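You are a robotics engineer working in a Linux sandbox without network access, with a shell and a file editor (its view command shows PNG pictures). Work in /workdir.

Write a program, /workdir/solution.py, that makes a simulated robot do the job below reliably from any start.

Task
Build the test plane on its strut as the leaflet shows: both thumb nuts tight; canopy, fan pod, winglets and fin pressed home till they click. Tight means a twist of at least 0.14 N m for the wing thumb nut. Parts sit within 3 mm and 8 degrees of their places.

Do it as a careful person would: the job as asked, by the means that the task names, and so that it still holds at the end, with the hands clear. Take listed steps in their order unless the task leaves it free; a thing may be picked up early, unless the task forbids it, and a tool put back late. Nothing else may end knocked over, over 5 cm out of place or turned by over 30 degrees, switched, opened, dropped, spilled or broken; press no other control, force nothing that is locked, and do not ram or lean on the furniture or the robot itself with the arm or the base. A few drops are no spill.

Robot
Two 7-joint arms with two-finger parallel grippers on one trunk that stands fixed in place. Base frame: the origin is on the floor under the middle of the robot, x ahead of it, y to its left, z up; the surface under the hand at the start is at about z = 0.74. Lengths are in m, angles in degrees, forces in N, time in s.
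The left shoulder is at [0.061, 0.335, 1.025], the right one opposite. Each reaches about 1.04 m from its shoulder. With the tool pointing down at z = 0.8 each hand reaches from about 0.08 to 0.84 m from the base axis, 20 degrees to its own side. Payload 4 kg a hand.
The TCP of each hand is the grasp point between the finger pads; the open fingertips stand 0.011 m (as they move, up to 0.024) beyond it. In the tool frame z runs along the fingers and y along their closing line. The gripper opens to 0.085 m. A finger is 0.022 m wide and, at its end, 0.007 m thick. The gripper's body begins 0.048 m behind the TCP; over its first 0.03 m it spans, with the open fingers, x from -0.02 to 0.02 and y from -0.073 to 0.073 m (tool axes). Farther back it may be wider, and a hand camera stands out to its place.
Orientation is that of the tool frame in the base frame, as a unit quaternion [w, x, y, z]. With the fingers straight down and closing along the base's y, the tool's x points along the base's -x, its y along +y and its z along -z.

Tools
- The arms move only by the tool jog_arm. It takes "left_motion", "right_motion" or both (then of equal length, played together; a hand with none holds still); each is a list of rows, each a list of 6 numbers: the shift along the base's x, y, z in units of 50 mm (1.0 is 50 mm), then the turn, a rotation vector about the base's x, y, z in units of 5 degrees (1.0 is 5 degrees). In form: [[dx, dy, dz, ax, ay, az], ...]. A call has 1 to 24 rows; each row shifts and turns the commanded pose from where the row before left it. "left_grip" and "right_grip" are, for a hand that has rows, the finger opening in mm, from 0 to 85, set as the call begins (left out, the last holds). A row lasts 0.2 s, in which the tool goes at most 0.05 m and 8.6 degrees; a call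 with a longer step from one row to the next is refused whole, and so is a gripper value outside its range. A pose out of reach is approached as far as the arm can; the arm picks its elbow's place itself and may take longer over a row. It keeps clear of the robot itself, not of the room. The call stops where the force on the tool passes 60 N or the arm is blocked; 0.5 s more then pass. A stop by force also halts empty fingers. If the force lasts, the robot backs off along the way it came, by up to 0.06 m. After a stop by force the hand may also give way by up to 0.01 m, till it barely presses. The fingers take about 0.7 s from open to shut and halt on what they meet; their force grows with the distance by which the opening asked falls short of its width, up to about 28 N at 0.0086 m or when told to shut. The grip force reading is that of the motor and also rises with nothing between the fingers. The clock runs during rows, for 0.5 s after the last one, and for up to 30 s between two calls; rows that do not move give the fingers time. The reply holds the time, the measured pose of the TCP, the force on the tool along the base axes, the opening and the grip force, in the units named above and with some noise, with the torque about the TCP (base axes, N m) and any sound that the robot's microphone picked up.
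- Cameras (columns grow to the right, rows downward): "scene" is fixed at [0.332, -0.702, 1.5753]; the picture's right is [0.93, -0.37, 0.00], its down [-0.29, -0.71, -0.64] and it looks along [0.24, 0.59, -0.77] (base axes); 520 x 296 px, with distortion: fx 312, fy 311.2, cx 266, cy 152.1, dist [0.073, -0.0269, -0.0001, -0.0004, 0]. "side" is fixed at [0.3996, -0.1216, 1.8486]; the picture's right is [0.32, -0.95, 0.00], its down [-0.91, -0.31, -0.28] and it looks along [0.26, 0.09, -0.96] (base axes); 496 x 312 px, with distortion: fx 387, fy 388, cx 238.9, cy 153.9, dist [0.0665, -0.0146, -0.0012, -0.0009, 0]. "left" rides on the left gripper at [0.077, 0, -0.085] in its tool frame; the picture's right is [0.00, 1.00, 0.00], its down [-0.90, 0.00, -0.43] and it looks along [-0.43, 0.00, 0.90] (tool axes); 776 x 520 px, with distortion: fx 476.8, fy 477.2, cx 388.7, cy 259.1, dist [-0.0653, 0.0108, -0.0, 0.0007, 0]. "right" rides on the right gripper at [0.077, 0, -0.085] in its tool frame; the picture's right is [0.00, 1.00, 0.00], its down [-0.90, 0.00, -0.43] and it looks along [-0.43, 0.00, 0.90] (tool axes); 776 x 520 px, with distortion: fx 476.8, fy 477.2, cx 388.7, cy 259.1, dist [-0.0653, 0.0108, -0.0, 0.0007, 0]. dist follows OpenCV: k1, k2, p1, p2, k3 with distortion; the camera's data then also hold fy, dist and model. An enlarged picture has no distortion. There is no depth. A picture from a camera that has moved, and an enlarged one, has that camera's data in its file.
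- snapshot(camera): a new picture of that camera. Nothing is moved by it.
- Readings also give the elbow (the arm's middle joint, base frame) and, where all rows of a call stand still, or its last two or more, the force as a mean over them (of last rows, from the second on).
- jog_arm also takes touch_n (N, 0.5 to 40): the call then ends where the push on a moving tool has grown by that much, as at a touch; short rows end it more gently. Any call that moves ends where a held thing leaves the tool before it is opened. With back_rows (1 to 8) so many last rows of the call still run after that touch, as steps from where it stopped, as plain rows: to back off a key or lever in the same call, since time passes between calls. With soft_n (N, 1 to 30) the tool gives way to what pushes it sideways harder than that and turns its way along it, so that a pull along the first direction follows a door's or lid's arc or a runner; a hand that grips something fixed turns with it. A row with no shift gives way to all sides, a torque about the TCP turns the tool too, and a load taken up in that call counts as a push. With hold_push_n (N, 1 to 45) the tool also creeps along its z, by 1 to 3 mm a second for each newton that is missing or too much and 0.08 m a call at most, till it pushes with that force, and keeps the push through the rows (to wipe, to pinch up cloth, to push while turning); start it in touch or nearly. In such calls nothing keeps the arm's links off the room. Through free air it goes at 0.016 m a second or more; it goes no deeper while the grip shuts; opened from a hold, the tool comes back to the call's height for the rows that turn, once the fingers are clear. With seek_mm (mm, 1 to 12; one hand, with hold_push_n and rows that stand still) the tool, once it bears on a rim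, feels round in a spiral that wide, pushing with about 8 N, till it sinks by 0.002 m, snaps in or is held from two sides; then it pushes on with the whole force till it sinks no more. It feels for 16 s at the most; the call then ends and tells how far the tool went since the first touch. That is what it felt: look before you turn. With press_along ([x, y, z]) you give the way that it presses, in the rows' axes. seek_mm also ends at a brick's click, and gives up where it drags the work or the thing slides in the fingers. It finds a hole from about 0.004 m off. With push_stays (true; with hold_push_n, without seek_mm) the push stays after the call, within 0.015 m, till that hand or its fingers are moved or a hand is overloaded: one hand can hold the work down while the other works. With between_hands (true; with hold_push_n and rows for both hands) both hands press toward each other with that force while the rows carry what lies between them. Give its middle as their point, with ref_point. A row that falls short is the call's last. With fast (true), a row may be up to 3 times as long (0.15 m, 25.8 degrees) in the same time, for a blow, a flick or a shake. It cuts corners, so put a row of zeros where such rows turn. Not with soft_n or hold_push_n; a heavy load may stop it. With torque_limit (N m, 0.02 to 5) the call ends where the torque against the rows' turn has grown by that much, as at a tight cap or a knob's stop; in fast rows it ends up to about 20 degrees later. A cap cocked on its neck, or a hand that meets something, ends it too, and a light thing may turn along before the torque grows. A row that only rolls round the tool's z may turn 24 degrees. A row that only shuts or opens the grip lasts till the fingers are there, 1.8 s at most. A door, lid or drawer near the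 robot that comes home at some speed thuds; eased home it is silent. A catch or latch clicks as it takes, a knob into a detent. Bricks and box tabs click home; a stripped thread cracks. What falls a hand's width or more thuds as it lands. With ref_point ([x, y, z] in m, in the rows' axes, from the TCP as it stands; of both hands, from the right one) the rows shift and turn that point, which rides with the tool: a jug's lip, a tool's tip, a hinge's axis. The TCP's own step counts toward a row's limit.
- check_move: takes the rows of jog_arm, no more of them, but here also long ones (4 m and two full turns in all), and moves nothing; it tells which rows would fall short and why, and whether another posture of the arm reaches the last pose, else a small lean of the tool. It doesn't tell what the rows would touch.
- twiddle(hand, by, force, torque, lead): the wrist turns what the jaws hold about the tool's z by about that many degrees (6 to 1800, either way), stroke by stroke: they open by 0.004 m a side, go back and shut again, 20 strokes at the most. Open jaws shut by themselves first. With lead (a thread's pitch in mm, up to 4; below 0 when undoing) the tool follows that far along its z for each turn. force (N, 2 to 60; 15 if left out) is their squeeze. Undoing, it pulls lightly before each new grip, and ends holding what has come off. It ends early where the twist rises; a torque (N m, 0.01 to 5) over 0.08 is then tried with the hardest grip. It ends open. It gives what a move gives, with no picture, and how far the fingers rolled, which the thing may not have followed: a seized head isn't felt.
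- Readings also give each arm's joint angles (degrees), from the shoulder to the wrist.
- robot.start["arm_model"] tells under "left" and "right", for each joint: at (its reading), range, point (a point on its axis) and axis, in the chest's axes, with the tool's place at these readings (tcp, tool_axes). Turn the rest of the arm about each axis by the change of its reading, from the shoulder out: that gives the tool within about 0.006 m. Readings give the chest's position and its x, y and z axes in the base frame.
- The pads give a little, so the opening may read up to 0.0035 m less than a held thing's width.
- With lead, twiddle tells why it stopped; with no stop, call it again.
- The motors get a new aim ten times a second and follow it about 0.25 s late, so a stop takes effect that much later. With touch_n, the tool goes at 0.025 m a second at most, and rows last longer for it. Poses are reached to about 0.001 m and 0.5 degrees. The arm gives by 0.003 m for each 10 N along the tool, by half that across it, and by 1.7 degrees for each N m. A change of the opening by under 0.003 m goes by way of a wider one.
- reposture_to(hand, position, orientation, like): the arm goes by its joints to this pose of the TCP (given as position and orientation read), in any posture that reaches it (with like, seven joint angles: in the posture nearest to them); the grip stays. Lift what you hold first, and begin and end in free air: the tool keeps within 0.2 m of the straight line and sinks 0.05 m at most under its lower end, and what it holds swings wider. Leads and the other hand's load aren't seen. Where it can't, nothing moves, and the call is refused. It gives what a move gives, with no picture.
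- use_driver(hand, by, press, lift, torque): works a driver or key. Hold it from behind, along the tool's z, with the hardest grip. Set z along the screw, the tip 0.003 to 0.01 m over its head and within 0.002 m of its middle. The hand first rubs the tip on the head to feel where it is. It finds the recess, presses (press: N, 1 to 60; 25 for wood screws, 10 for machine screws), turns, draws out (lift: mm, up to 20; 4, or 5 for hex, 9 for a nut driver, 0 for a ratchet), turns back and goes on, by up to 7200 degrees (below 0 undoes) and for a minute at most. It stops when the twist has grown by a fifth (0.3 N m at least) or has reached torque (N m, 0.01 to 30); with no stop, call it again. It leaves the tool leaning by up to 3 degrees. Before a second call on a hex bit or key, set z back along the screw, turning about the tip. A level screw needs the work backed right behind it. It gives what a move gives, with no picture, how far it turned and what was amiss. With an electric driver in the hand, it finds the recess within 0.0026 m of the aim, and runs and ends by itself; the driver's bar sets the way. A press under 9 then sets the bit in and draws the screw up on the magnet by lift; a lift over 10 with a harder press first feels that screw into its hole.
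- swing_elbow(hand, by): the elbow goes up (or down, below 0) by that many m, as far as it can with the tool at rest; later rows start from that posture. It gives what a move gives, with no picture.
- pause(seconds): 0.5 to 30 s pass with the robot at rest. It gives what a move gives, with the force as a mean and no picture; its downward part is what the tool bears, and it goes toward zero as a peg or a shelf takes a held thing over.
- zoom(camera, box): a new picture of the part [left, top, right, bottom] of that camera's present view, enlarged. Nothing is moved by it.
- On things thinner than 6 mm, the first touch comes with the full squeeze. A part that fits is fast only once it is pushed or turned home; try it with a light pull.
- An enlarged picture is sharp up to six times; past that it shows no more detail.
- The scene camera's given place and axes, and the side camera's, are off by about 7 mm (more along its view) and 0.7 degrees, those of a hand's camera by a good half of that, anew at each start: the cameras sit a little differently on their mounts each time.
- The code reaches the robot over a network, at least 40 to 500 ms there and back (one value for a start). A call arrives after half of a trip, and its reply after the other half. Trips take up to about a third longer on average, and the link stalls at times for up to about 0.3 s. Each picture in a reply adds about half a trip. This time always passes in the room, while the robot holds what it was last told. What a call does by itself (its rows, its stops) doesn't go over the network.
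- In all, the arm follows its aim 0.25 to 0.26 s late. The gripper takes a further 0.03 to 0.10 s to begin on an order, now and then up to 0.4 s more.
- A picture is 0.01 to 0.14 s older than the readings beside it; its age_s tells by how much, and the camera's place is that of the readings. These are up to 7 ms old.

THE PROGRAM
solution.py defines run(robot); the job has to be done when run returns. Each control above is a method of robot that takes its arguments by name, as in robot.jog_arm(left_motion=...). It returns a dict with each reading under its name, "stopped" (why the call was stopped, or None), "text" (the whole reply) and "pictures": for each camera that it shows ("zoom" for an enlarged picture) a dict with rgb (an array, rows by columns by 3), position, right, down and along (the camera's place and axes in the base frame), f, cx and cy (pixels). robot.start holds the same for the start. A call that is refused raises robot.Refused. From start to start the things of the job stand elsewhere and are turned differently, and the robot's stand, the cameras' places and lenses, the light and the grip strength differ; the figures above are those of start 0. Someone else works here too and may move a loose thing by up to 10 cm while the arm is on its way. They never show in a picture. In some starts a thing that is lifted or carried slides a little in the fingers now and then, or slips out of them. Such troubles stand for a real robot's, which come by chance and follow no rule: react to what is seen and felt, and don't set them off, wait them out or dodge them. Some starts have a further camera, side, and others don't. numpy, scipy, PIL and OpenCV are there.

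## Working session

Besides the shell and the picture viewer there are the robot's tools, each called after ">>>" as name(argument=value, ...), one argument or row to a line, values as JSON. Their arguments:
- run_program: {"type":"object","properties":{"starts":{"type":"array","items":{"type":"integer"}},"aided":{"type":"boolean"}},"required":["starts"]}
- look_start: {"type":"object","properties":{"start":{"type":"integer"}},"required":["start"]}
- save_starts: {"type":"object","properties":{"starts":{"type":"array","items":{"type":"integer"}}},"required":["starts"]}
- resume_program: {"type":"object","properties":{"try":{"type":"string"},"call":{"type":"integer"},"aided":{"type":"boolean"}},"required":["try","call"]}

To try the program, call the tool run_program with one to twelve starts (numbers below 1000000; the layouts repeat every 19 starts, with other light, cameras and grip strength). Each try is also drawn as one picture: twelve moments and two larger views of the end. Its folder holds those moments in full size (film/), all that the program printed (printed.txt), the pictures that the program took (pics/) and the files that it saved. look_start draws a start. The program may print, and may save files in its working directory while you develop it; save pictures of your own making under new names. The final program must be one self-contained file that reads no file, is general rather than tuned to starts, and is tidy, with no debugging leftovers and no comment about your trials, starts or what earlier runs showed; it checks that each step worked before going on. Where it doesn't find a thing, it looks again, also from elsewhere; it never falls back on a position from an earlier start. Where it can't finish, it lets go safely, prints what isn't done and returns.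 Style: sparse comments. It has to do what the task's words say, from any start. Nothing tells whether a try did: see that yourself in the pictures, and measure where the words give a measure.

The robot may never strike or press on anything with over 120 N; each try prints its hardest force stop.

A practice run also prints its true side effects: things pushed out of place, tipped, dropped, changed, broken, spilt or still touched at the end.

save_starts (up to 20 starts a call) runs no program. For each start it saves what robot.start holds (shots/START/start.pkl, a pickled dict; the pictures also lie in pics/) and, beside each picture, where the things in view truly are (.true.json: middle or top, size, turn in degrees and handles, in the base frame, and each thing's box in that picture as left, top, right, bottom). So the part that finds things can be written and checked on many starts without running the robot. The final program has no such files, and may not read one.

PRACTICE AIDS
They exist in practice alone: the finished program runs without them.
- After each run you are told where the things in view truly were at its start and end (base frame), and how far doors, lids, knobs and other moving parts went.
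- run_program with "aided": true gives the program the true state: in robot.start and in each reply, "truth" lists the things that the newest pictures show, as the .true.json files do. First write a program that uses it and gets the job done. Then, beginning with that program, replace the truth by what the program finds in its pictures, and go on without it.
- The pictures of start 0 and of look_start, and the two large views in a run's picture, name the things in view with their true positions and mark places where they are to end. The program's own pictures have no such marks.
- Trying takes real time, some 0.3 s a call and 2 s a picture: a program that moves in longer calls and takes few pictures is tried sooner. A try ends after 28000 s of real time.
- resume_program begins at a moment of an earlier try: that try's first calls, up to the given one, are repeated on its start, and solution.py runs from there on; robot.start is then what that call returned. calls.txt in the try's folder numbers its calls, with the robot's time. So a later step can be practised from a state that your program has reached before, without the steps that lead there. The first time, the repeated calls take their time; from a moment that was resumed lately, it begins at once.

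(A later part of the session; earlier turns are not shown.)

```bash
cd /workdir && cat src/f_plan.py
```

```text
# ---------------------------------------------------------------- planning

# The closing direction (degrees from the part's x) and its roll, the width, the middle of the grip, and a cost.
Pinch = collections.namedtuple("Pinch", "direction width middle cost roll", defaults=(0, 0))
ALL_ROUND = range(0, 180, 15)
PINCHES = {
    "nose weight": [Pinch(90, 22, (0, 0, 13)), Pinch(0, 14, (0, 0, 13), 0.1)],
    "battery": [Pinch(90, 23, (0, 0, 17)), Pinch(0, 44, (0, 0, 17), 0.2)],
    "receiver": [Pinch(90, 24, (0, 0, 17)), Pinch(0, 14, (0, 0, 17), 0.1)],
    "servo": [Pinch(90, 11.8, (2, 0, 14)), Pinch(0, 32, (0, 0, 18), 1)] + [Pinch(a, 11.8, (5.5, 0, 32), 1.2) for a in (0, 90)],
    "canopy": [Pinch(90, 38, (x, 0, 11), abs(x) / 30) for x in (0, -25, 25)] + [Pinch(90, 23, (0, 0, 11.5), 1, 90)],
    "tailplane": [Pinch(0, 40.4, (0, y, 9), abs(y) / 24) for y in (0, 14, -14, 24, -24)],
    "wing": [Pinch(90, 18, (-2, 0, 20)), Pinch(0, 40.5, (-2.2, 0, 20), 0.4)],
    "thumb nut": [Pinch(a, 19.7, (0, 0, 12)) for a in ALL_ROUND],
    "winglet": [Pinch(90, 4, (-5, 0, 24)), Pinch(0, 22, (-10.4, 0, 27), 0.7, 23)],
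    "fan pod": [Pinch(90, 30, (-2, 0, 31)), Pinch(0, 41.1, (0.5, 0, 31), 0.3)],
    "aerial": [Pinch(a, 9.8, (0, 0, 21)) for a in ALL_ROUND],
    "fin": [Pinch(90, 4, (-6, 0, 38)), Pinch(0, 29, (-8.7, 0, 45), 0.7, 14.5)],
}
# By how many degrees the closing line may be rolled and turned off a pinch when a part is only shifted.
ASKEW = {"nose weight": (10, 45), "battery": (20, 45), "receiver": (10, 45), "servo": (10, 45), "canopy": (30, 15),
         "tailplane": (30, 15), "wing": (10, 15), "thumb nut": (20, 0), "fan pod": (0, 45)}
# What may point up while a fallen part is set down on its way to standing upright.
SIDES = [EX, -EX, EY, -EY]
HALFWAY = {"nose weight": SIDES, "battery": SIDES, "receiver": SIDES, "servo": [EY, -EY],
           "thumb nut": [turn(EZ, a) @ EX for a in range(0, 360, 30)],
           "canopy": [turn(axis, a) @ EZ for axis, tip in ((EX, 45), (EY, 65)) for a in (tip, -tip)]}
PAD = np.array([(s * x, 0, z) for s in (1, -1) for x, z in ((7, 9), (9.8, 7.8), (11, 5), (11, -28))]) * MM


class Place:
    """Where a part goes on its base (mm). It enters by `depth`, the pads keep `low` over the part's foot, and it
    is let go `short` of its place. A part that clicks can be pressed at the point `press`."""

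    def __init__(self, kind, base, at, depth, low, short=0, spins=(0,), press=None):
        self.kind, self.base, self.T = kind, base, pose(np.array(at) * MM)
        self.depth, self.low, self.short = depth * MM, low * MM, short * MM
        self.spins, self.press, self.clicks = spins, press, press is not None


def leaflet():
    """The places in the order of the leaflet's steps."""
    either, round_ = (0, 180), range(0, 360, 30)
    tailplane = Place("tailplane", None, (TAIL_X, 0, 0), 8, 0.5)
    wing = Place("wing", None, (STUD_X, 0, 0), 22, 10)
    return [Place("nose weight", None, (127.35, 0, -7), 12.3, 12, 2.5, either),
            Place("battery", None, (93.05, 0, -13.7), 19, 17, 4, either),
            Place("receiver", None, (58.8, 0, -13.7), 19, 17, 4, either),
            *[Place("servo", None, (x, 0, -15), 15, 17.5) for x in (-56.35, -92.4)],
            Place("canopy", None, (93.05, 0, 0), 16, 3, press=(0, 0, 23)),
            tailplane, wing,
            *[Place("thumb nut", None, (STUD_X, y, 9.2), 13, 3.5, 4.9, round_) for y in (STUD_Y, -STUD_Y)],
            *[Place("winglet", wing, (-4.1, y, 4.4), 6.3, 7.5, press=(-12.5, 0, 38.1)) for y in (141.2, -141.2)],
            Place("fan pod", wing, (-2.1, 0, 12.2), 10.4, 18, press=(-2, 0, 46)),
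            Place("aerial", None, (-117.5, 0, -9.6), 9.6, 12, 0, round_),
            Place("fin", tailplane, (0, 0, -7.9), 12.4, 22, press=(-12, 0, 68.5))]


class Grasp:
    """A pose of the tool in a part's frame. A grasp that is not `square` to the part only serves to shift it."""

    def __init__(self, T, width, cost, square=True):
        self.T, self.width, self.cost, self.square = T, width, cost, square

    def fitted(self, shape):
        """The grasp centred on what lies between the pads, if they would hold that."""
        if self.square:
            return self
        points = apply(inv(self.T), shape.skin) / MM - [0, 0, tip_beyond(self.width)]
        held, beside = (points[within(points, [-9 - m, -42, -35], [9 + m, 42, m - 1.5])] for m in (0, 3))
        if not len(held):
            return None
        held, beside = (p[np.abs(p[:, 1]) < self.width / 2 + 12] for p in (held, beside))
        low, high = held[:, 1].min(initial=0), held[:, 1].max(initial=0)
        if not low < -2 < 2 < high or high - low < 0.6 * self.width or np.ptp(beside[:, 1]) > high - low + 2.5:
            return None
        if abs(held[held[:, 1] > high - 0.7, 2].mean() - held[held[:, 1] < low + 0.7, 2].mean()) > 0.7 * (high - low):
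            return None
        shift = 0, (low + high) / 2, tip_beyond(self.width) - tip_beyond(high - low)
        return Grasp(self.T @ pose(np.array(shift) * MM), high - low, self.cost, False)


def grasps(part, ups, low=None, askew=((0, 0, 0),)):
    """The part's pinches at all leans. The pads keep off a table under each of `ups`, and over the level `low`."""
    floors = [(up, (part.shape.corners @ up).min() + 0.7 * MM) for up in ups] + [(EZ, low)] * (low is not None)
    leans = np.array([[turn(EY, lean) @ turn(EZ, flip) @ UPRIGHT for flip in (0, 180)] for lean in range(-180, 180, 5)])
    found = []
    for (direction, width, middle, cost, own_roll), (roll, skew, slide) in itertools.product(PINCHES[part.kind], askew):
        square = not (roll or skew or slide)
        R = turn(EZ, direction - 90 + skew) @ turn(EX, own_roll + roll) @ leans[::2 - square].reshape(-1, 3, 3)
        R = R[np.all([-R[:, :, 2] @ up > np.cos(np.radians(STEEPEST)) for up, _ in floors], 0)]
        pads = np.vstack([PAD + EY * side * (width / 2 + 11) * MM for side in (1, -1)])
        at = (middle + slide * R[:, :, 0]) * MM
        for up, level in floors * 2:
            way = up - R[:, :, 1] * (R[:, :, 1] @ up)[:, None]
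            at += way * (np.maximum(level - at @ up - (up @ R @ pads.T).min(1), 0) / (way @ up))[:, None]
        at += R[:, :, 2] * (9 - tip_beyond(width)) * MM
        cost += abs(roll) / 25 + abs(skew) / 60 + abs(slide) / 15 + 0.5 * (not square)
        body = gripper(round(width + 8)).corners.T
        clear = np.all([at @ up + (up @ R @ body).min(1) > level - 0.7 * MM for up, level in floors[:len(ups)]], 0)
        found += [Grasp(pose(p, r), width, cost, square) for p, r in zip(at[clear], R[clear])]
    return found


def stands(kind, lying):
    """What may point up when a part is next set down."""
    return [EZ] * (kind in ASKEW) + [up for up in HALFWAY.get(kind, ()) if angle(up, EZ) < angle(lying, EZ) - 30]


def steps(poses):
    """Poses along straight lines, closely spaced where the tool is low."""
    found = []
    for A, B in zip(poses, poses[1:]):
        n = int(norm(B[:3, 3] - A[:3, 3]) / (9 * MM if A[2, 3] < poses[0][2, 3] + 0.022 else 18 * MM)) + 1
        found += [shifted(A, (B - A)[:3, 3] * i / n) for i in range(1, n + 1)]
    return found


class Way:
    """Poses of the tool from a part outwards, with the opening of the fingers."""

    def __init__(self, poses, opening, cost):
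        self.poses, self.opening, self.cost = poses, opening, cost


class Space:
    """The room that the things leave for a hand and its load."""
    ROOMY = 5 * MM

    def __init__(self, things, floor):
        self.points = np.vstack([apply(T, shape.skin) for shape, T in things])
        self.floor = floor

    def gap(self, poses, shape, least, on_floor=None):
        """The least gap of the shape at poses that differ by shifts; the search ends once it is under `least`."""
        gap, R = self.ROOMY, poses[0][:3, :3]
        sample = shape.sample @ R.T
        if on_floor is not None and any(self.floor.gap_under(sample + T[:3, 3]) < on_floor for T in poses):
            return -1
        points, shifts = self.points @ R, np.array([T[:3, 3] for T in poses]) @ R
        points = points[within(points, shape.corners.min(0) + shifts.min(0) - gap, shape.corners.max(0) + shifts.max(0) + gap)]
        for solid in shape.solids:
            low, high = solid.corners.min(0), solid.corners.max(0)
            swept = points[within(points, low + shifts.min(0) - gap, high + shifts.max(0) + gap)]
            for shift in shifts if len(swept) else ():
                near = swept[within(swept, low + shift - gap, high + shift + gap)] - shift
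                gap = np.min((near @ solid.planes[:, :3].T + solid.planes[:, 3]).max(1), initial=gap)
                if gap < least:
                    return gap
        return gap

    def cramp(self, gap):
        return (1 - gap / self.ROOMY) ** 2

    def open_way(self, hand, T, width, extras=(14, 8)):
        """How open fingers get to and from a pose."""
        back, best = -T[:3, 2], None
        routes = [[0.07 * back]]
        if back[2] < 0.99:
            aside = unit(back * [1, 1, 0])
            routes += [[0.07 * EZ], [0.07 * aside + 4 * MM * EZ], [0.02 * back, 0.06 * aside + 0.03 * back]]
        if self.gap([T], gripper(round(width)), 0.2 * MM, 0.2 * MM) < 0.2 * MM:
            return None
        for (i, opening), (j, route) in itertools.product(enumerate(round(width + e) for e in extras), enumerate(routes)):
            cost = 0.3 * i + 0.1 * j
            if best is None or cost < best.cost:
                poses = [T, shifted(T, route[0] * 0.025 / norm(route[0]))] + [shifted(T, shift) for shift in route]
                poses = [T] + [hand.within_reach(P) for P in poses[1 + (len(route) > 1):]]
                gap = self.gap([T, *steps(poses + [hand.overhead(poses[-1])])], gripper(opening), 1 * MM, 0)
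                if gap >= 1 * MM and (best is None or cost + self.cramp(gap) < best.cost):
                    best = Way(poses, opening, cost + self.cramp(gap))
        return best

    def laden_way(self, hand, T, grasp, shape, depth=0.0):
        """How a held part gets clear: straight up, or a little up and then aside."""
        rise = max(depth, 3 * MM) + 4 * MM
        routes = [[(rise + 0.012) * EZ]]
        if not depth:
            sides = sorted((turn(EZ, a) @ EX for a in range(0, 360, 30)), key=lambda side: side @ T[:3, 2])
            routes += [[z * EZ, z * EZ + far * side] for far in (0.04, 0.08) for z in (0.02, 8 * MM) for side in sides]
        for i, route in enumerate(routes):
            poses = [T] + [shifted(T, shift) for shift in route]
            if min(map(hand.spare, poses)) < 4 * MM:
                continue
            path = steps(poses + [hand.overhead(poses[-1])])
            clear = [P @ inv(grasp.T) for P in path if P[2, 3] > poses[1][2, 3] - (1e-6 if i else 0.012)]
            gap = self.gap(clear, shape, 1.5 * MM, 0 if i else None)
            if gap >= 1.5 * MM:
                gap = min(gap + 2 * MM, self.gap(path, gripper(round(grasp.width)), 1 * MM, 0))
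                if gap >= 1 * MM:
                    return Way(poses, grasp.width, 0.4 * (i > 0) + 0.5 * self.cramp(gap))
        return None

    def visit(self, hand, grasp, shape, T, depth=0.0, extras=(14, 8)):
        """The ways with open and with laden fingers for a part that stands at T."""
        empty = self.open_way(hand, T @ grasp.T, grasp.width, extras)
        laden = empty and self.laden_way(hand, T @ grasp.T, grasp, shape, depth)
        return laden and (empty, laden)


class Move:
    """One carry by one hand: from where the part is to `goal`, which is a place or a spot on the mat."""

    def __init__(self, hand, grasp, pick, goal, put, cost, offset=None):
        self.hand, self.grasp, self.pick, self.goal, self.put, self.offset = hand, grasp, pick, goal, put, offset
        self.cost, self.landing = cost + sum(way.cost for way in pick + put), goal


class Planner:
    def __init__(self, scene, hands):
        self.scene, self.hands = scene, hands

    def space(self, part, without=(), extra=()):
        return Space(self.scene.things([part, *without]) + list(extra), self.scene.floor)

    def endings(self, part, place, up):
        """The grasps with which the arms can bring the part to its place, with the turn it then has there."""
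        seat = shifted(self.scene.seat(place), place.short * EZ)
        choice, found = [g for g in grasps(part, [up], place.low) if g.cost < 1], []
        for hand, spin in itertools.product(self.hands, place.spins) if choice else ():
            offset = pose(R=turn(EZ, spin))
            costs = hand.strain(seat @ offset @ np.array([g.T for g in choice]))
            found += [(cost + g.cost, hand, g, offset, seat @ offset) for cost, g in zip(costs, choice) if cost < np.inf]
        return sorted(found, key=lambda ending: ending[0])

    def rated(self, options, T):
        """(cost, hand, grasp, ...) tuples, in order of cost once the strain of taking the part at T is added."""
        found = []
        for hand in self.hands:
            own = [option for option in options if option[1] is hand]
            costs = hand.strain(T @ np.array([option[2].T for option in own])) if own else ()
            found += [(option[0] + cost, *option[1:]) for option, cost in zip(own, costs) if cost < np.inf]
        return sorted(found, key=lambda option: option[0])

    def direct(self, part, T, place, space, endings, limit=np.inf):
        """The best single carry from T to the place, if there is one under the limit."""
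        best, picks = None, {}
        for cost, hand, grasp, offset, goal in self.rated(endings, T):
            if cost >= limit:
                break
            if (hand, grasp) not in picks:
                picks[hand, grasp] = space.visit(hand, grasp, part.shape, T, part.depth)
            pick = picks[hand, grasp]
            put = pick and space.visit(hand, grasp, part.shape, goal, place.depth - place.short + 3 * MM, (8,))
            if put:
                move = Move(hand, grasp, pick, goal, put, cost, offset)
                if move.cost < limit:
                    best, limit = move, move.cost - 0.1
        return best

    def picks(self, part, space, up, most=6):
        """The best ways of lifting the part that let it be set down again with `up` upwards."""
        roll, skew = ASKEW.get(part.kind, (0, 0))
        ups, found = [part.T[2, :3]] + [up] * int(angle(part.T[2, :3], up) > 45), []
        ways = sorted(itertools.product(range(-roll, roll + 1, 10), range(-skew, skew + 1, 15), (0, 6, -6)), key=any)
        for askew in ways[:1], ways[1:]:
            options = [(g.cost + angle(g.T[:3, 2], -up) / 100, hand, g)
                       for g in grasps(part, ups, None, askew) for hand in self.hands]
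            for cost, hand, grasp in self.rated(options, part.T):
                if len(found) >= most and cost > min(pick[0] for pick in found):
                    break
                grasp = grasp.fitted(part.shape)
                pick = grasp and space.visit(hand, grasp, part.shape, part.T)
                if pick:
                    found.append((cost + pick[0].cost + pick[1].cost, hand, grasp, pick))
            if min((pick[0] for pick in found), default=9) < 1:
                break
        return sorted(found, key=lambda pick: pick[0])[:most]

    def spots(self, part, hand, towards):
        """Roomy spots on the mat in easy reach of the hand, those nearest to a point first."""
        floor = self.scene.floor
        room = floor.room(self.scene.things([part]) + self.scene.planned())[::5, ::5].ravel()
        points = floor.points[::5, ::5].reshape(-1, 3)
        need = 0.035 + min(part.shape.radius, 0.05)
        cost = norm(points - towards) + 4 * np.maximum(need + 0.03 - room, 0)
        cost[(room < need - 0.015) | (np.abs(norm(points[:, :2] - hand.shoulder[:2]) - 0.54) > 0.2)] = np.inf
        for _ in range(8):
            if cost.min() < np.inf:
                point = points[cost.argmin()]
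                cost[norm(points - point) < 0.05] = np.inf
                yield point

    def placings(self, part, hand, grasp, carried, up, spots, onward):
        """Poses at the spots to set the part down in, those first from which the onward grasps are easiest."""
        options = []
        for i, point in enumerate(spots):
            goals = np.array([part.shape.resting(carried, yaw, point) for yaw in range(0, 360, 30)])
            for goal, strain in zip(goals, hand.strain(goals @ grasp.T)):
                if strain < np.inf:
                    options.append((strain + (self.rated(onward, part.shape.landed(goal, up)) + [(9,)])[0][0] + i / 30, goal))
        return [goal for _, goal in sorted(options, key=lambda option: option[0])[:8]]

    def relay(self, part, place, without=()):
        """A carry to a spot on the mat from which the part gets to its place, or at least nearer to that."""
        space, later = self.space(part, without), self.space(part, without, self.scene.planned(place))
        shape, lying, fallback = part.shape, part.T[2, :3], None
        spots = {hand: list(self.spots(part, hand, np.r_[0.5, self.scene.seat(place)[1, 3] / 2, TABLE_Z])) for hand in self.hands}
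        for up in stands(part.kind, lying) + [lying] * int(angle(lying, EZ) > 45):
            picks = self.picks(part, space, up)
            endings = picks and self.endings(part, place, up)
            turns = [(3 + g.cost, hand, g) for higher in stands(part.kind, up) if picks and up is not EZ
                     for g in grasps(part, [up, higher]) for hand in self.hands]
            for onward, (cost, hand, grasp, pick) in itertools.product(filter(None, (endings[:60], turns)), picks):
                carried = lying if angle(lying, up) < 45 and not grasp.square else up
                for goal in self.placings(part, hand, grasp, carried, up, spots[hand], onward):
                    put = space.visit(hand, grasp, shape, goal, extras=(14,))
                    if not put:
                        continue
                    move = Move(hand, grasp, pick, goal, put, cost - pick[0].cost - pick[1].cost)
                    move.landing = shape.landed(goal, up)
                    if onward is turns:
                        costs = (c for c, h, g in self.rated(turns, move.landing)[:4] if later.visit(h, g, shape, move.landing))
                    else:
                        costs = (m.cost for m in [self.direct(part, move.landing, place, later, endings)] if m)
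                    for more in costs:
                        move.cost += more
                        return move
                    if angle(lying, up) > 45 or norm(goal[:3, 3] - part.T[:3, 3]) > 0.1:
                        fallback = fallback or move
        if fallback:
            fallback.cost += 9
        return fallback

    def next_move(self, part, place, without=()):
        endings = self.endings(part, place, part.T[2, :3])
        move = self.direct(part, part.T, place, self.space(part, without), endings)
        if (move is None or move.cost > 2) and not part.depth:
            relay = self.relay(part, place, without)
            if relay and (move is None or relay.cost + 0.7 < move.cost):
                return relay
        return move

    def place_for(self, part):
        return next(p for p in self.scene.places if p.kind == part.kind and p not in self.scene.filled)

    def loose(self, point, radius):
        """The parts that lie within a radius of a point, the nearest first."""
        gaps = [(norm(apply(p.T, p.shape.sample)[:, :2] - point[:2]).min(), p) for p in self.scene.parts
                if p.T is not None and not p.mounted and not p.depth]
        return [p for gap, p in sorted(gaps, key=lambda pair: pair[0]) if gap < radius]

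    def clearing(self, part, place):
        """A part to be shifted first, with its move: one that the mounted part would shut in."""
        seat = self.scene.seat(place)
        outline = apply(seat, part.shape.sample)
        for other in self.loose(seat[:3, 3], part.shape.radius + 0.09) if part.kind in PROPPED else ():
            if other is not part and norm(outline[:, :2] - other.centre[:2]).min() < 0.09:
                then = self.picks(other, self.space(other, [part], [(part.shape, seat)]), EZ, 1)
                if then and then[0][0] < 0.8:
                    continue
                now = self.picks(other, self.space(other), EZ, 1)
                move = now and (not then or then[0][0] > now[0][0] + 0.4) and self.relay(other, self.place_for(other))
                if move:
                    return other, move
        return None

    def choose(self, place):
        """The part to be moved next for this place, with its move."""
        parts = [p for p in self.scene.parts if p.kind == place.kind and p.T is not None and not p.mounted]
        moves = [(part, move) for part in parts for move in [self.next_move(part, place)] if move]
        if moves:
            part, move = min(moves, key=lambda pair: pair[1].cost)
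            return (move.offset is not None and self.clearing(part, place)) or (part, move)
        for part in parts:
            for other in self.loose(part.centre, part.shape.radius + 0.08):
                if other is not part and self.next_move(part, place, [other]):
                    move = self.relay(other, self.place_for(other))
                    if move:
                        return other, move
        return None
```

```bash
cd /workdir && cat src/g_build.py
```

```text
# ---------------------------------------------------------------- the job

NUT_WIDTH, TIGHT = 19.7, 0.2


class Dropped(Trouble):
    """The part has left the fingers."""


class Builder:
    def __init__(self, robot):
        self.hands = [Hand(robot, side, robot.start) for side in ("left", "right")]
        self.scene = self.planner = None
        self.wide_views, self.tight = [], set()

    # Looking

    def use(self, hand):
        for other in self.hands:
            if other is not hand and norm(other.aim[:3, 3] - other.home[:3, 3]) > 0.02:
                other.travel([other.home])
        return hand

    def nearer_first(self, point):
        return sorted(self.hands, key=lambda hand: norm(point - hand.shoulder))

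    def look(self, target, distance, yaw, lean, hands=None, radius=None):
        """A picture of the target from the side `yaw`, or None if no hand gets there."""
        for hand in hands or self.nearer_first(target):
            T = hand.viewpoint(target, distance, yaw, lean)
            if T is None:
                continue
            if self.planner and self.planner.space(None).gap(steps([T, hand.overhead(T)]), gripper(85), 0, 0.01) < 4 * MM:
                continue
            self.use(hand).travel([T], grip=85)
            if radius:
                return hand.picture(target, radius)
            self.wide_views.append(hand.picture())
            return self.wide_views[-1]
        return None

    def overviews(self, plane):
        for along, x in ((-0.3, 0.5), (-0.3, 0.77), (0.27, 0.77), (0.27, 0.5)):
            yield np.r_[x, plane[1, 3] + along, TABLE_Z], 0.42, 0, 20

    def survey(self):
        for hand in sorted(self.hands, key=lambda hand: abs(hand.at[1, 3] - hand.shoulder[1])):
            hand.reposture(hand.viewpoint(np.r_[0.62, 0.8 * hand.shoulder[1], TABLE_Z], 0.5, 0, 25.4))
            self.wide_views.append(hand.picture())
        plane = find_fuselage(self.wide_views)
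        for y in (0, 0.5, -0.5):
            if plane is None:
                self.look(np.r_[0.62, y, TABLE_Z], 0.42, 0, 20)
                plane = find_fuselage(self.wide_views)
        if plane is None:
            raise Trouble("the fuselage is not to be seen")
        fits, overviews = [], list(self.overviews(plane))
        for hand in self.hands[::-1]:
            for overview in [o for o in overviews if self.nearer_first(o[0])[0] is hand]:
                self.look(*overview)
            for yaw, distance in ((-125, 0.3), (-45, 0.19), (45, 0.3), (125, 0.19)):
                self.look(plane[:3, 3], distance, heading(plane[:3, 3] - hand.shoulder) + yaw, 0, [hand])
            fits.append(calibrate([view for view in self.wide_views if view.mount is hand.mount], plane))
        if min(fit.score for fit in fits) < 0.4:
            raise Trouble("the cameras' pictures do not fit the fuselage")
        plane = shifted(fits[0].T, (fits[1].T - fits[0].T)[:3, 3] / 2)
        for hand, fit in zip(self.hands[::-1], fits):
            hand.offset = (fit.T - plane)[:3, 3] * [1, 1, 0]
            hand.aim = shifted(hand.aim, -hand.offset)
            for view in self.wide_views:
                if view.mount is hand.mount:
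                    view.stated = shifted(view.stated, -hand.offset)
        scene = self.scene = Scene(plane, leaflet())
        scene.find_rack(self.wide_views)
        for part in scene.parts[::-1]:
            scene.find_racked(part, self.wide_views)
        for part in scene.parts:
            if part.kind in ASKEW:
                scene.recognise(part, self.wide_views)
        self.map_floor()
        self.planner = Planner(scene, self.hands)

    def map_floor(self):
        self.scene.floor = Floor(self.wide_views, self.scene.things() + self.scene.traces)

    def lookouts(self, near):
        plane = self.scene.plane
        if near is not None:
            for yaw in (0, 90, -90):
                yield np.r_[near[:2], TABLE_Z], 0.3, yaw, 15 * (not yaw)
        yield from self.overviews(plane)
        for yaw, along in itertools.product((180, 90, -90, 0), (-0.15, 0.1)):
            yield apply(plane, [along, 0, -DECK_HEIGHT]), 0.3, yaw, -15
        for x, along in itertools.product((0.36, 0.92), (-0.45, -0.15, 0.15, 0.4)):
            yield np.r_[x, plane[1, 3] + along, TABLE_Z], 0.36, 0, 20

    def search(self, part):
        """Looks for a lost part where it was last, then everywhere."""
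        scene, views, tried, near = self.scene, [], [], part.last_seen
        place = self.planner.place_for(part)
        seat = scene.seat(place)
        if near is not None and norm((seat[:3, 3] - near)[:2]) < 0.05 and place is self.next_task()[1]:
            self.finish(part, place)
        for lookout in self.lookouts(near):
            if part.T is not None:
                return self.map_floor()
            view = self.look(*lookout)
            views += [view] * (view is not None)
            if view and scene.rack is None:
                scene.find_rack(views)
            if view and len(views) > 1:
                scene.find_racked(part, views)
                if part.T is None and part.kind in PROPPED and not part.fell:
                    scene.recognise(part, views[-4:])
                for point in scene.sightings(part, views[-4:])[:3]:
                    if part.T is None and sum(norm(point - other) < 0.015 for other in tried) < 2:
                        tried.append(point)
                        self.examine(part, scene.guesses(part, point, views[-4:]))
        part.sought = part.T is None

    def examine(self, part, guesses):
        """Takes close views of what may be the part."""
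        if guesses and guesses[0][0] > 0.45:
            part.T = guesses[0][1]
            views = list(itertools.islice(self.close_views(part, EY, -5, 0.5), 2))
            part.T = None
            if len(views) > 1:
                self.scene.identify(part, [T for _, T in guesses], views)

    def close_views(self, part, side, lean, share=0.7):
        """Enlarged views of the part, first from one side of it and the opposite one, then from others."""
        others, distance, taken = self.scene.things([part]), 0.2 + 0.6 * part.shape.radius, []
        for more, yaw in itertools.product((0, 15), (0, 180, 25, 155, -25, 205, 60, 120, -60, 240)):
            for hand in self.nearer_first(part.centre):
                T = hand.viewpoint(part.centre, distance, heading(side) + yaw, lean + more)
                if T is None:
                    continue
                hand.lens.stated = T @ CAMERA_IN_TOOL
                if all(angle(hand.lens.T[:3, 2], view.T[:3, 2]) > 25 for view in taken) and \
                        shown_share(hand.lens, part.shape, part.T, others) > share:
                    view = self.look(part.centre, distance, heading(side) + yaw, lean + more, [hand], part.shape.radius + 0.01)
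                    if view:
                        taken.append(view)
                        yield view
                        break

    def study(self, part):
        """Sees from its flanks which end of the canopy slopes more, or how a wing or tailplane leans."""
        scene, canopy, views = self.scene, part.kind == "canopy", []
        for view in self.close_views(part, part.T[:3, int(canopy)], -25 if canopy else -5):
            views.append(view)
            if canopy or len(views) > 1:
                best, other = scene.either_end(part, part.T, views, [2, 1.5, 1, 0.7] if canopy else [6, 4, 3, 2, 1.5, 1, 0.7])
                if best.score < 0.3:
                    part.lose(part.centre)
                    raise Trouble(f"the {part.kind} has moved")
                if best.score > other.score + 0.08 / len(views) or not canopy:
                    scene.settle(part, best.T, views)
                    part.studied = True
                    return

    def find_top(self, part):
        """Sees by its label which way up a fallen brick is."""
        for view in self.close_views(part, part.T[:3, 2] + 0.01 * EX, -25 * (abs(part.T[2, 2]) < 0.7)):
            for T, other in itertools.permutations(part.T @ twin for twin in twins(part.kind)):
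                label = find_edges(view, LABELS[part.kind], T, 0.7 * MM, self.scene.things([part]))
                if label and len(label["at"]) > 10 and unit(view.T[:3, 3] - part.centre) @ T[:3, 2] > 0.5:
                    part.T, part.studied = T if label["strength"].mean() > 0.4 else other, True
                    return

    # Handling

    def carry(self, hand, width, way_in, way_out=()):
        try:
            hand.travel(way_in, way_out)
        finally:
            self.still_held(hand, width)

    def still_held(self, hand, width):
        if hand.opening < max(1.5, width / 2 - 3) or "left the tool" in (hand.reply["stopped"] or ""):
            raise Dropped("a part slipped out of the fingers")

    def leave(self, hand, way):
        """Opens the fingers and withdraws them."""
        hand.grip(max(way.opening, hand.opening + 7))
        shift = (hand.at - way.poses[0])[:3, 3]
        hand.follow([(hand.within_reach(shifted(T, shift)), 20 * MM) for T in way.poses[1:]])

    def pick(self, part, move):
        """Takes the part; gives the poses by which it is to be lifted."""
        hand, (way, out), planned, grasp = self.use(move.hand), move.pick, part.T, move.grasp
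        hand.travel(way.poses[-1:], grip=way.opening)
        if not self.scene.check(part, hand.picture(part.centre, part.shape.radius + 0.02)):
            part.lose(part.centre)
            raise Trouble(f"the {part.kind} has moved")
        distance, turning = apart(planned, part.T)
        if distance > 4 * MM or turning > 5:
            raise Trouble(f"the {part.kind} lies otherwise than planned")
        goal, *poses = [hand.within_reach(part.T @ inv(planned) @ T, 3 * MM) for T in way.poses]
        gap = self.scene.floor.gap_under(apply(goal, gripper(round(grasp.width)).corners))
        goal = shifted(goal, EZ * np.clip(0.4 * MM - gap, 0, 2 * MM))
        near = shifted(goal, 5 * MM * unit((poses[0] - goal)[:3, 3]))
        reached = (hand.follow([(T, 8 * MM) for T in poses[-2::-1] + [near]], rest=0, touch_n=4)
                   and hand.line(goal, 2.5 * MM, rest=0, touch_n=4))
        if reached:
            hand.home_in(goal, 1.1 * MM)
            hand.jog([STILL] * 3, 0)
        least = grasp.width if grasp.square else min(pinch.width for pinch in PINCHES[part.kind])
        if not reached or not max(1.5, least - 3.5) < hand.opening < grasp.width + (3 if grasp.square else 6):
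            hand.grip(way.opening)
            hand.follow([(T, 20 * MM) for T in poses])
            part.lose(part.centre)
            raise Trouble(f"the fingers missed the {part.kind}")
        shift = (hand.at - out.poses[0])[:3, 3]
        return [hand.within_reach(pose(T[:3, 3] + shift, hand.aim[:3, :3]), 3 * MM) for T in out.poses[1:]]

    def in_hand(self, hand, part, hold, view):
        """The part's pose in the tool frame as the view shows it, and whether it has slid."""
        axes, T = np.kron(np.eye(2), hand.at[:3, :3]), hand.at @ hold
        pitch = 0.05 if part.kind in PROPPED else 0.01
        fit = fit_edges([view], part.shape, T, axes * [1.5e-3, 5e-4, 2e-4, 0.004, pitch, 0.004], [2.5, 1.5, 1, 0.7, 0.5])
        starts = [shifted(T, -EZ * drop * MM) for drop in (0, 4, 8)]
        starts += [turned(T, turn(hand.at[:3, 1], a), hand.at[:3, 3]) for a in (10, -10, 20, -20)]
        slack = axes * [5e-4, 5e-4, 5e-4, 0.006, 0.1, 0.006]
        loose = max((fit_edges([view], part.shape, start, np.c_[slack, 3e-3 * np.eye(6)[2]], [4, 3, 2, 1.5, 1, 0.7, 0.5])
                     for start in starts), key=lambda fit: fit.score * min(fit.count, 40))
        slid = (loose.score > max(fit.score + 0.1, 0.7) and loose.count >= 25
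                and (apply(fit.T - loose.T, part.shape.middle)[2] > 1.5 * MM or apart(fit.T, loose.T)[1] > 3))
        return inv(hand.at) @ (loose if slid else fit).T, slid

    def lower(self, part, move):
        """Sets the held part down at the move's goal."""
        hand, goal = move.hand, move.goal @ inv(part.hold)
        if hand.line(shifted(goal, 6 * MM * EZ), 5 * MM, rest=0, touch_n=2):
            hand.line(shifted(goal, -2 * MM * EZ), 1.5 * MM, touch_n=1.5)
        self.still_held(hand, move.grasp.width)
        self.leave(hand, move.put[0])
        self.scene.settle(part, move.landing, [], part.depth)
        view = hand.picture(part.centre, part.shape.radius + 0.03)
        if not (move.grasp.square and self.scene.check(part, view)):
            studied, before = part.studied, part.T
            part.lose(part.centre)
            self.scene.recognise(part, [view])
            if studied and part.kind == "canopy" and part.T is not None:
                half_turn = turned(part.T, turn(EZ, 180), part.centre)
                part.T, part.studied = min(part.T, half_turn, key=lambda T: apart(T, before)[1]), True

    def set_down(self, part, move):
        if move.grasp.square:
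            view = move.hand.picture(apply(move.hand.at @ part.hold, part.shape.middle), part.shape.radius + 0.02)
            part.hold = self.in_hand(move.hand, part, part.hold, view)[0]
        part.depth = 0.0
        self.lower(part, move)

    def aim_at(self, part, place, move):
        """Measures the held part against its place; gives the pose of the tool that seats it, and the way up."""
        hand, scene = move.hand, self.scene
        between = (apply(hand.at @ part.hold, part.shape.middle) + scene.seat(place)[:3, 3]) / 2
        view = hand.picture(between, max(part.shape.radius, 0.04) + 0.02)
        hold, slid = self.in_hand(hand, part, part.hold, view)
        seat = shifted(scene.aligned(place, view, [(part.shape, hand.at @ hold)]) @ place.T, place.short * EZ) @ move.offset
        if slid:
            part.hold, space = hold, self.planner.space(part)
            if hand.spare(seat @ inv(hold)) < 2 * MM or not space.open_way(hand, move.goal @ inv(hold), move.grasp.width, (8,)):
                raise Trouble(f"the {part.kind} has slid too far in the fingers")
        return seat @ inv(hold), seat[:3, 2]

    def insert(self, part, place, move):
        """Brings the held part into its place; gives the pose of the tool that seats it, and the way up."""
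        hand, travel = move.hand, place.depth - place.short
        for attempt in range(3):
            if attempt:
                hand.line(hand.within_reach(shifted(hand.aim, 15 * MM * EZ), 3 * MM), 10 * MM)
                self.still_held(hand, move.grasp.width)
            goal, up = self.aim_at(part, place, move)
            for feel in (False, True):
                hand.line(shifted(goal, (travel + 2.5 * MM) * up), 10 * MM, rest=0)
                self.still_held(hand, move.grasp.width)
                hand.line(shifted(goal, -2 * MM * up * (not place.short)), 2.5 * MM, touch_n=4)
                self.still_held(hand, move.grasp.width)
                if feel and (hand.at - goal)[:3, 3] @ up > 0.6 * travel:
                    hand.push(-up, 8, seek_mm=2.5)
                    self.still_held(hand, move.grasp.width)
                if (hand.at - goal)[:3, 3] @ up < 0.6 * travel:
                    return goal, up
        hand.line(hand.within_reach(shifted(hand.aim, 15 * MM * EZ), 3 * MM), 10 * MM)
        raise Trouble(f"the {part.kind} does not go into its place")

    def mount(self, part, place, move):
        hand = move.hand
        goal, up = self.insert(part, place, move)
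        if place.clicks:
            self.push_till_click(hand, -up, (10, 16))
        elif (hand.at - goal)[:3, 3] @ up > 1.5 * MM:
            hand.push(-up, 8)
        self.leave(hand, move.put[0])
        if not self.finish(part, place, heading(move.offset[:3, 0]), hand):
            raise Trouble(f"the {part.kind} is not home")

    def clicked(self):
        return any("snap" in hand.heard for hand in self.hands)

    def push_till_click(self, hand, direction, forces):
        start = hand.at
        for force in forces:
            if not self.clicked() and (hand.at - start)[:3, 3] @ direction < 0.012:
                hand.push(direction, force)

    def over(self, point, opening):
        """The hand that gets its fingertips to the point with the least lean, and its pose."""
        options = []
        for hand, tilt in itertools.product(self.hands, np.arange(0, 25, 0.5)):
            arm = point - hand.shoulder
            R = turn(unit(cross(arm, EZ)), tilt) @ turn(EZ, heading(arm)) @ UPRIGHT
            T = pose(point - tip_beyond(opening) * MM * R[:, 2], R)
            options.append((hand.strain(T) + tilt, hand, T))
        return min(options, key=lambda option: option[0])[1:]

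    def press(self, point):
        """Presses on the point with the fingertips until there is a click."""
        hand, T = self.over(point, 1)
        self.use(hand).travel([hand.within_reach(shifted(T, 12 * MM * EZ), 3 * MM)], grip=1)
        if not hand.line(shifted(T, -4 * MM * EZ), 2 * MM, touch_n=2):
            self.push_till_click(hand, -EZ, (10, 18, 26))
        hand.line(hand.within_reach(shifted(hand.at, 0.05 * EZ)))

    def finish(self, part, place, spin=0, hand=None):
        """Makes sure that a part that was let go at its place is home; tells whether it is."""
        T = shifted(self.scene.seat(place), EZ * place.short * (part.kind == "thumb nut")) @ pose(R=turn(EZ, spin))
        home = (place.clicks and self.clicked()) or self.sits(part, place, T, hand)
        if place.clicks:
            if not self.clicked() and part.T is not None:
                self.press(apply(part.T, np.array(place.press) * MM))
            home = self.clicked()
            if home:
                self.scene.settle(part, T, [], place.depth)
        if home:
            self.scene.fill(place, part)
            for hand in self.hands:
                hand.heard.clear()
        return home

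    def sits(self, part, place, T, hand=None):
        """Measures the part against its base, first from where the hand is; tells whether it is at T."""
        self.scene.settle(part, T, [], place.depth)
        first = [hand.picture(part.centre, max(part.shape.radius, 0.04) + 0.02)] if hand else []
        best = None
        for view in itertools.chain(first, itertools.islice(self.close_views(part, T[:3, 1], 0, 0.3), 2)):
            found = self.scene.in_place(part, place, view)
            best = found if found is not None else best
            if found is not None and apart(found, T)[0] < 2.2 * MM and angle(found[:3, 2], T[:3, 2]) < 6:
                part.T = found
                return True
        part.T = best
        if best is None:
            part.lose(T[:3, 3])
        return False

    def shift(self, part, place, move):
        hand, width = move.hand, move.grasp.width
        way_out = self.pick(part, move)
        start, hold = part.T, inv(hand.at) @ part.T
        if move.grasp.square:
            hold = turned(hold, swing(hold[:3, :3] @ move.grasp.T[:3, 1], EY), np.zeros(3))
            hold = shifted(hold, -EY * (hold @ move.grasp.T)[1, 3])
        part.T, part.hold = None, hold
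        try:
            try:
                self.carry(hand, width, move.put[1].poses[:0:-1], way_out)
                if move.offset is None:
                    self.set_down(part, move)
                else:
                    self.mount(part, place, move)
            except Trouble as trouble:
                if part.T is None and hand.holding and not isinstance(trouble, Dropped):
                    self.carry(hand, width, move.pick[1].poses[:0:-1])
                    self.lower(part, Move(hand, move.grasp, move.pick, start, move.pick, 0))
                raise
        except Dropped:
            part.lose(hand.at[:3, 3])
            part.fell = True
            raise

    def tighten(self, place):
        nut, seat = self.scene.filled[place], self.scene.seat(place)
        height = max((nut.T - seat)[2, 3], 0)
        hand, T = self.over(seat[:3, 3] + (5.5 * MM + height) * EZ, NUT_WIDTH)
        low = shifted(T, -height * EZ)
        wide, light, tight = NUT_WIDTH + 6.5, NUT_WIDTH - 3.5, False
        back = low @ pose(R=turn(EZ, -90))
        self.use(hand).travel([hand.within_reach(shifted(back, 0.035 * EZ))], grip=wide + 4)
        if not hand.line(shifted(back, height * EZ), 5 * MM, touch_n=4):
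            hand.line(hand.within_reach(shifted(back, 0.06 * EZ)))
            raise Trouble("the fingers do not get round the thumb nut")
        for stroke in range(30):
            hand.home_in(shifted(back, height * EZ), 0.9 * MM)
            if not hand.roll(180, light, torque_limit=0.06) or stroke > 14:
                hand.grip(wide)
                hand.line(shifted(low, height * EZ))
                tight = hand.twist(TIGHT)
            height = max(height - THREAD_PITCH / 2, 0)
            if tight:
                break
            hand.roll(-90 - (heading((inv(low) @ hand.aim)[:3, 0]) + 135) % 360 + 135, wide)
        hand.line(hand.within_reach(shifted(hand.at, 0.06 * EZ)))
        if not (self.sits(nut, place, seat, hand) and tight):
            if nut.T is None:
                self.scene.empty(place)
            raise Trouble("a thumb nut does not get tight")
        self.tight.add(place)

    def step(self, place):
        """One move towards filling the place."""
        scene = self.scene
        parts = [p for p in scene.parts if p.kind == place.kind and not p.mounted]
        for part in scene.parts:
            if part.T is None and (not part.sought or part is parts[0] and all(p.T is None for p in parts)):
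                self.search(part)
        if place in scene.filled:
            return
        part = next((p for p in parts if p.T is not None), None)
        if part is None:
            raise Trouble(f"the {place.kind} is not to be found")
        doubtful = part.kind == "canopy" or (part.kind in LABELS and part.fell)
        if not part.studied and (doubtful or part.kind in PROPPED):
            (self.find_top if part.kind in LABELS else self.study)(part)
        choice = (part, self.planner.relay(part, place)) if doubtful and not part.studied else self.planner.choose(place)
        if not choice or not choice[1]:
            part.lose(part.centre)
            raise Trouble(f"no way to take the {place.kind}")
        self.shift(choice[0], place, choice[1])

    def next_task(self):
        nuts = [place for place in self.scene.places if place.kind == "thumb nut"]
        for place in self.scene.places:
            if place not in self.scene.filled:
                return self.step, place
            for nut in nuts[::-1] if place is nuts[-1] else ():
                if nut not in self.tight:
                    return self.tighten, nut
        return None

    def build(self):
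        tries = collections.Counter()
        while task := self.next_task():
            tries[task] += 1
            if tries[task] > 10:
                raise Trouble(f"the {task[1].kind} does not get done")
            try:
                task[0](task[1])
            except Trouble as trouble:
                print("Trying again:", trouble)


def run(robot):
    builder = Builder(robot)
    try:
        builder.survey()
        builder.build()
        print("The test plane is built.")
    except (Trouble, robot.Refused) as error:
        print("Not finished:", error)
    builder.use(None)
```

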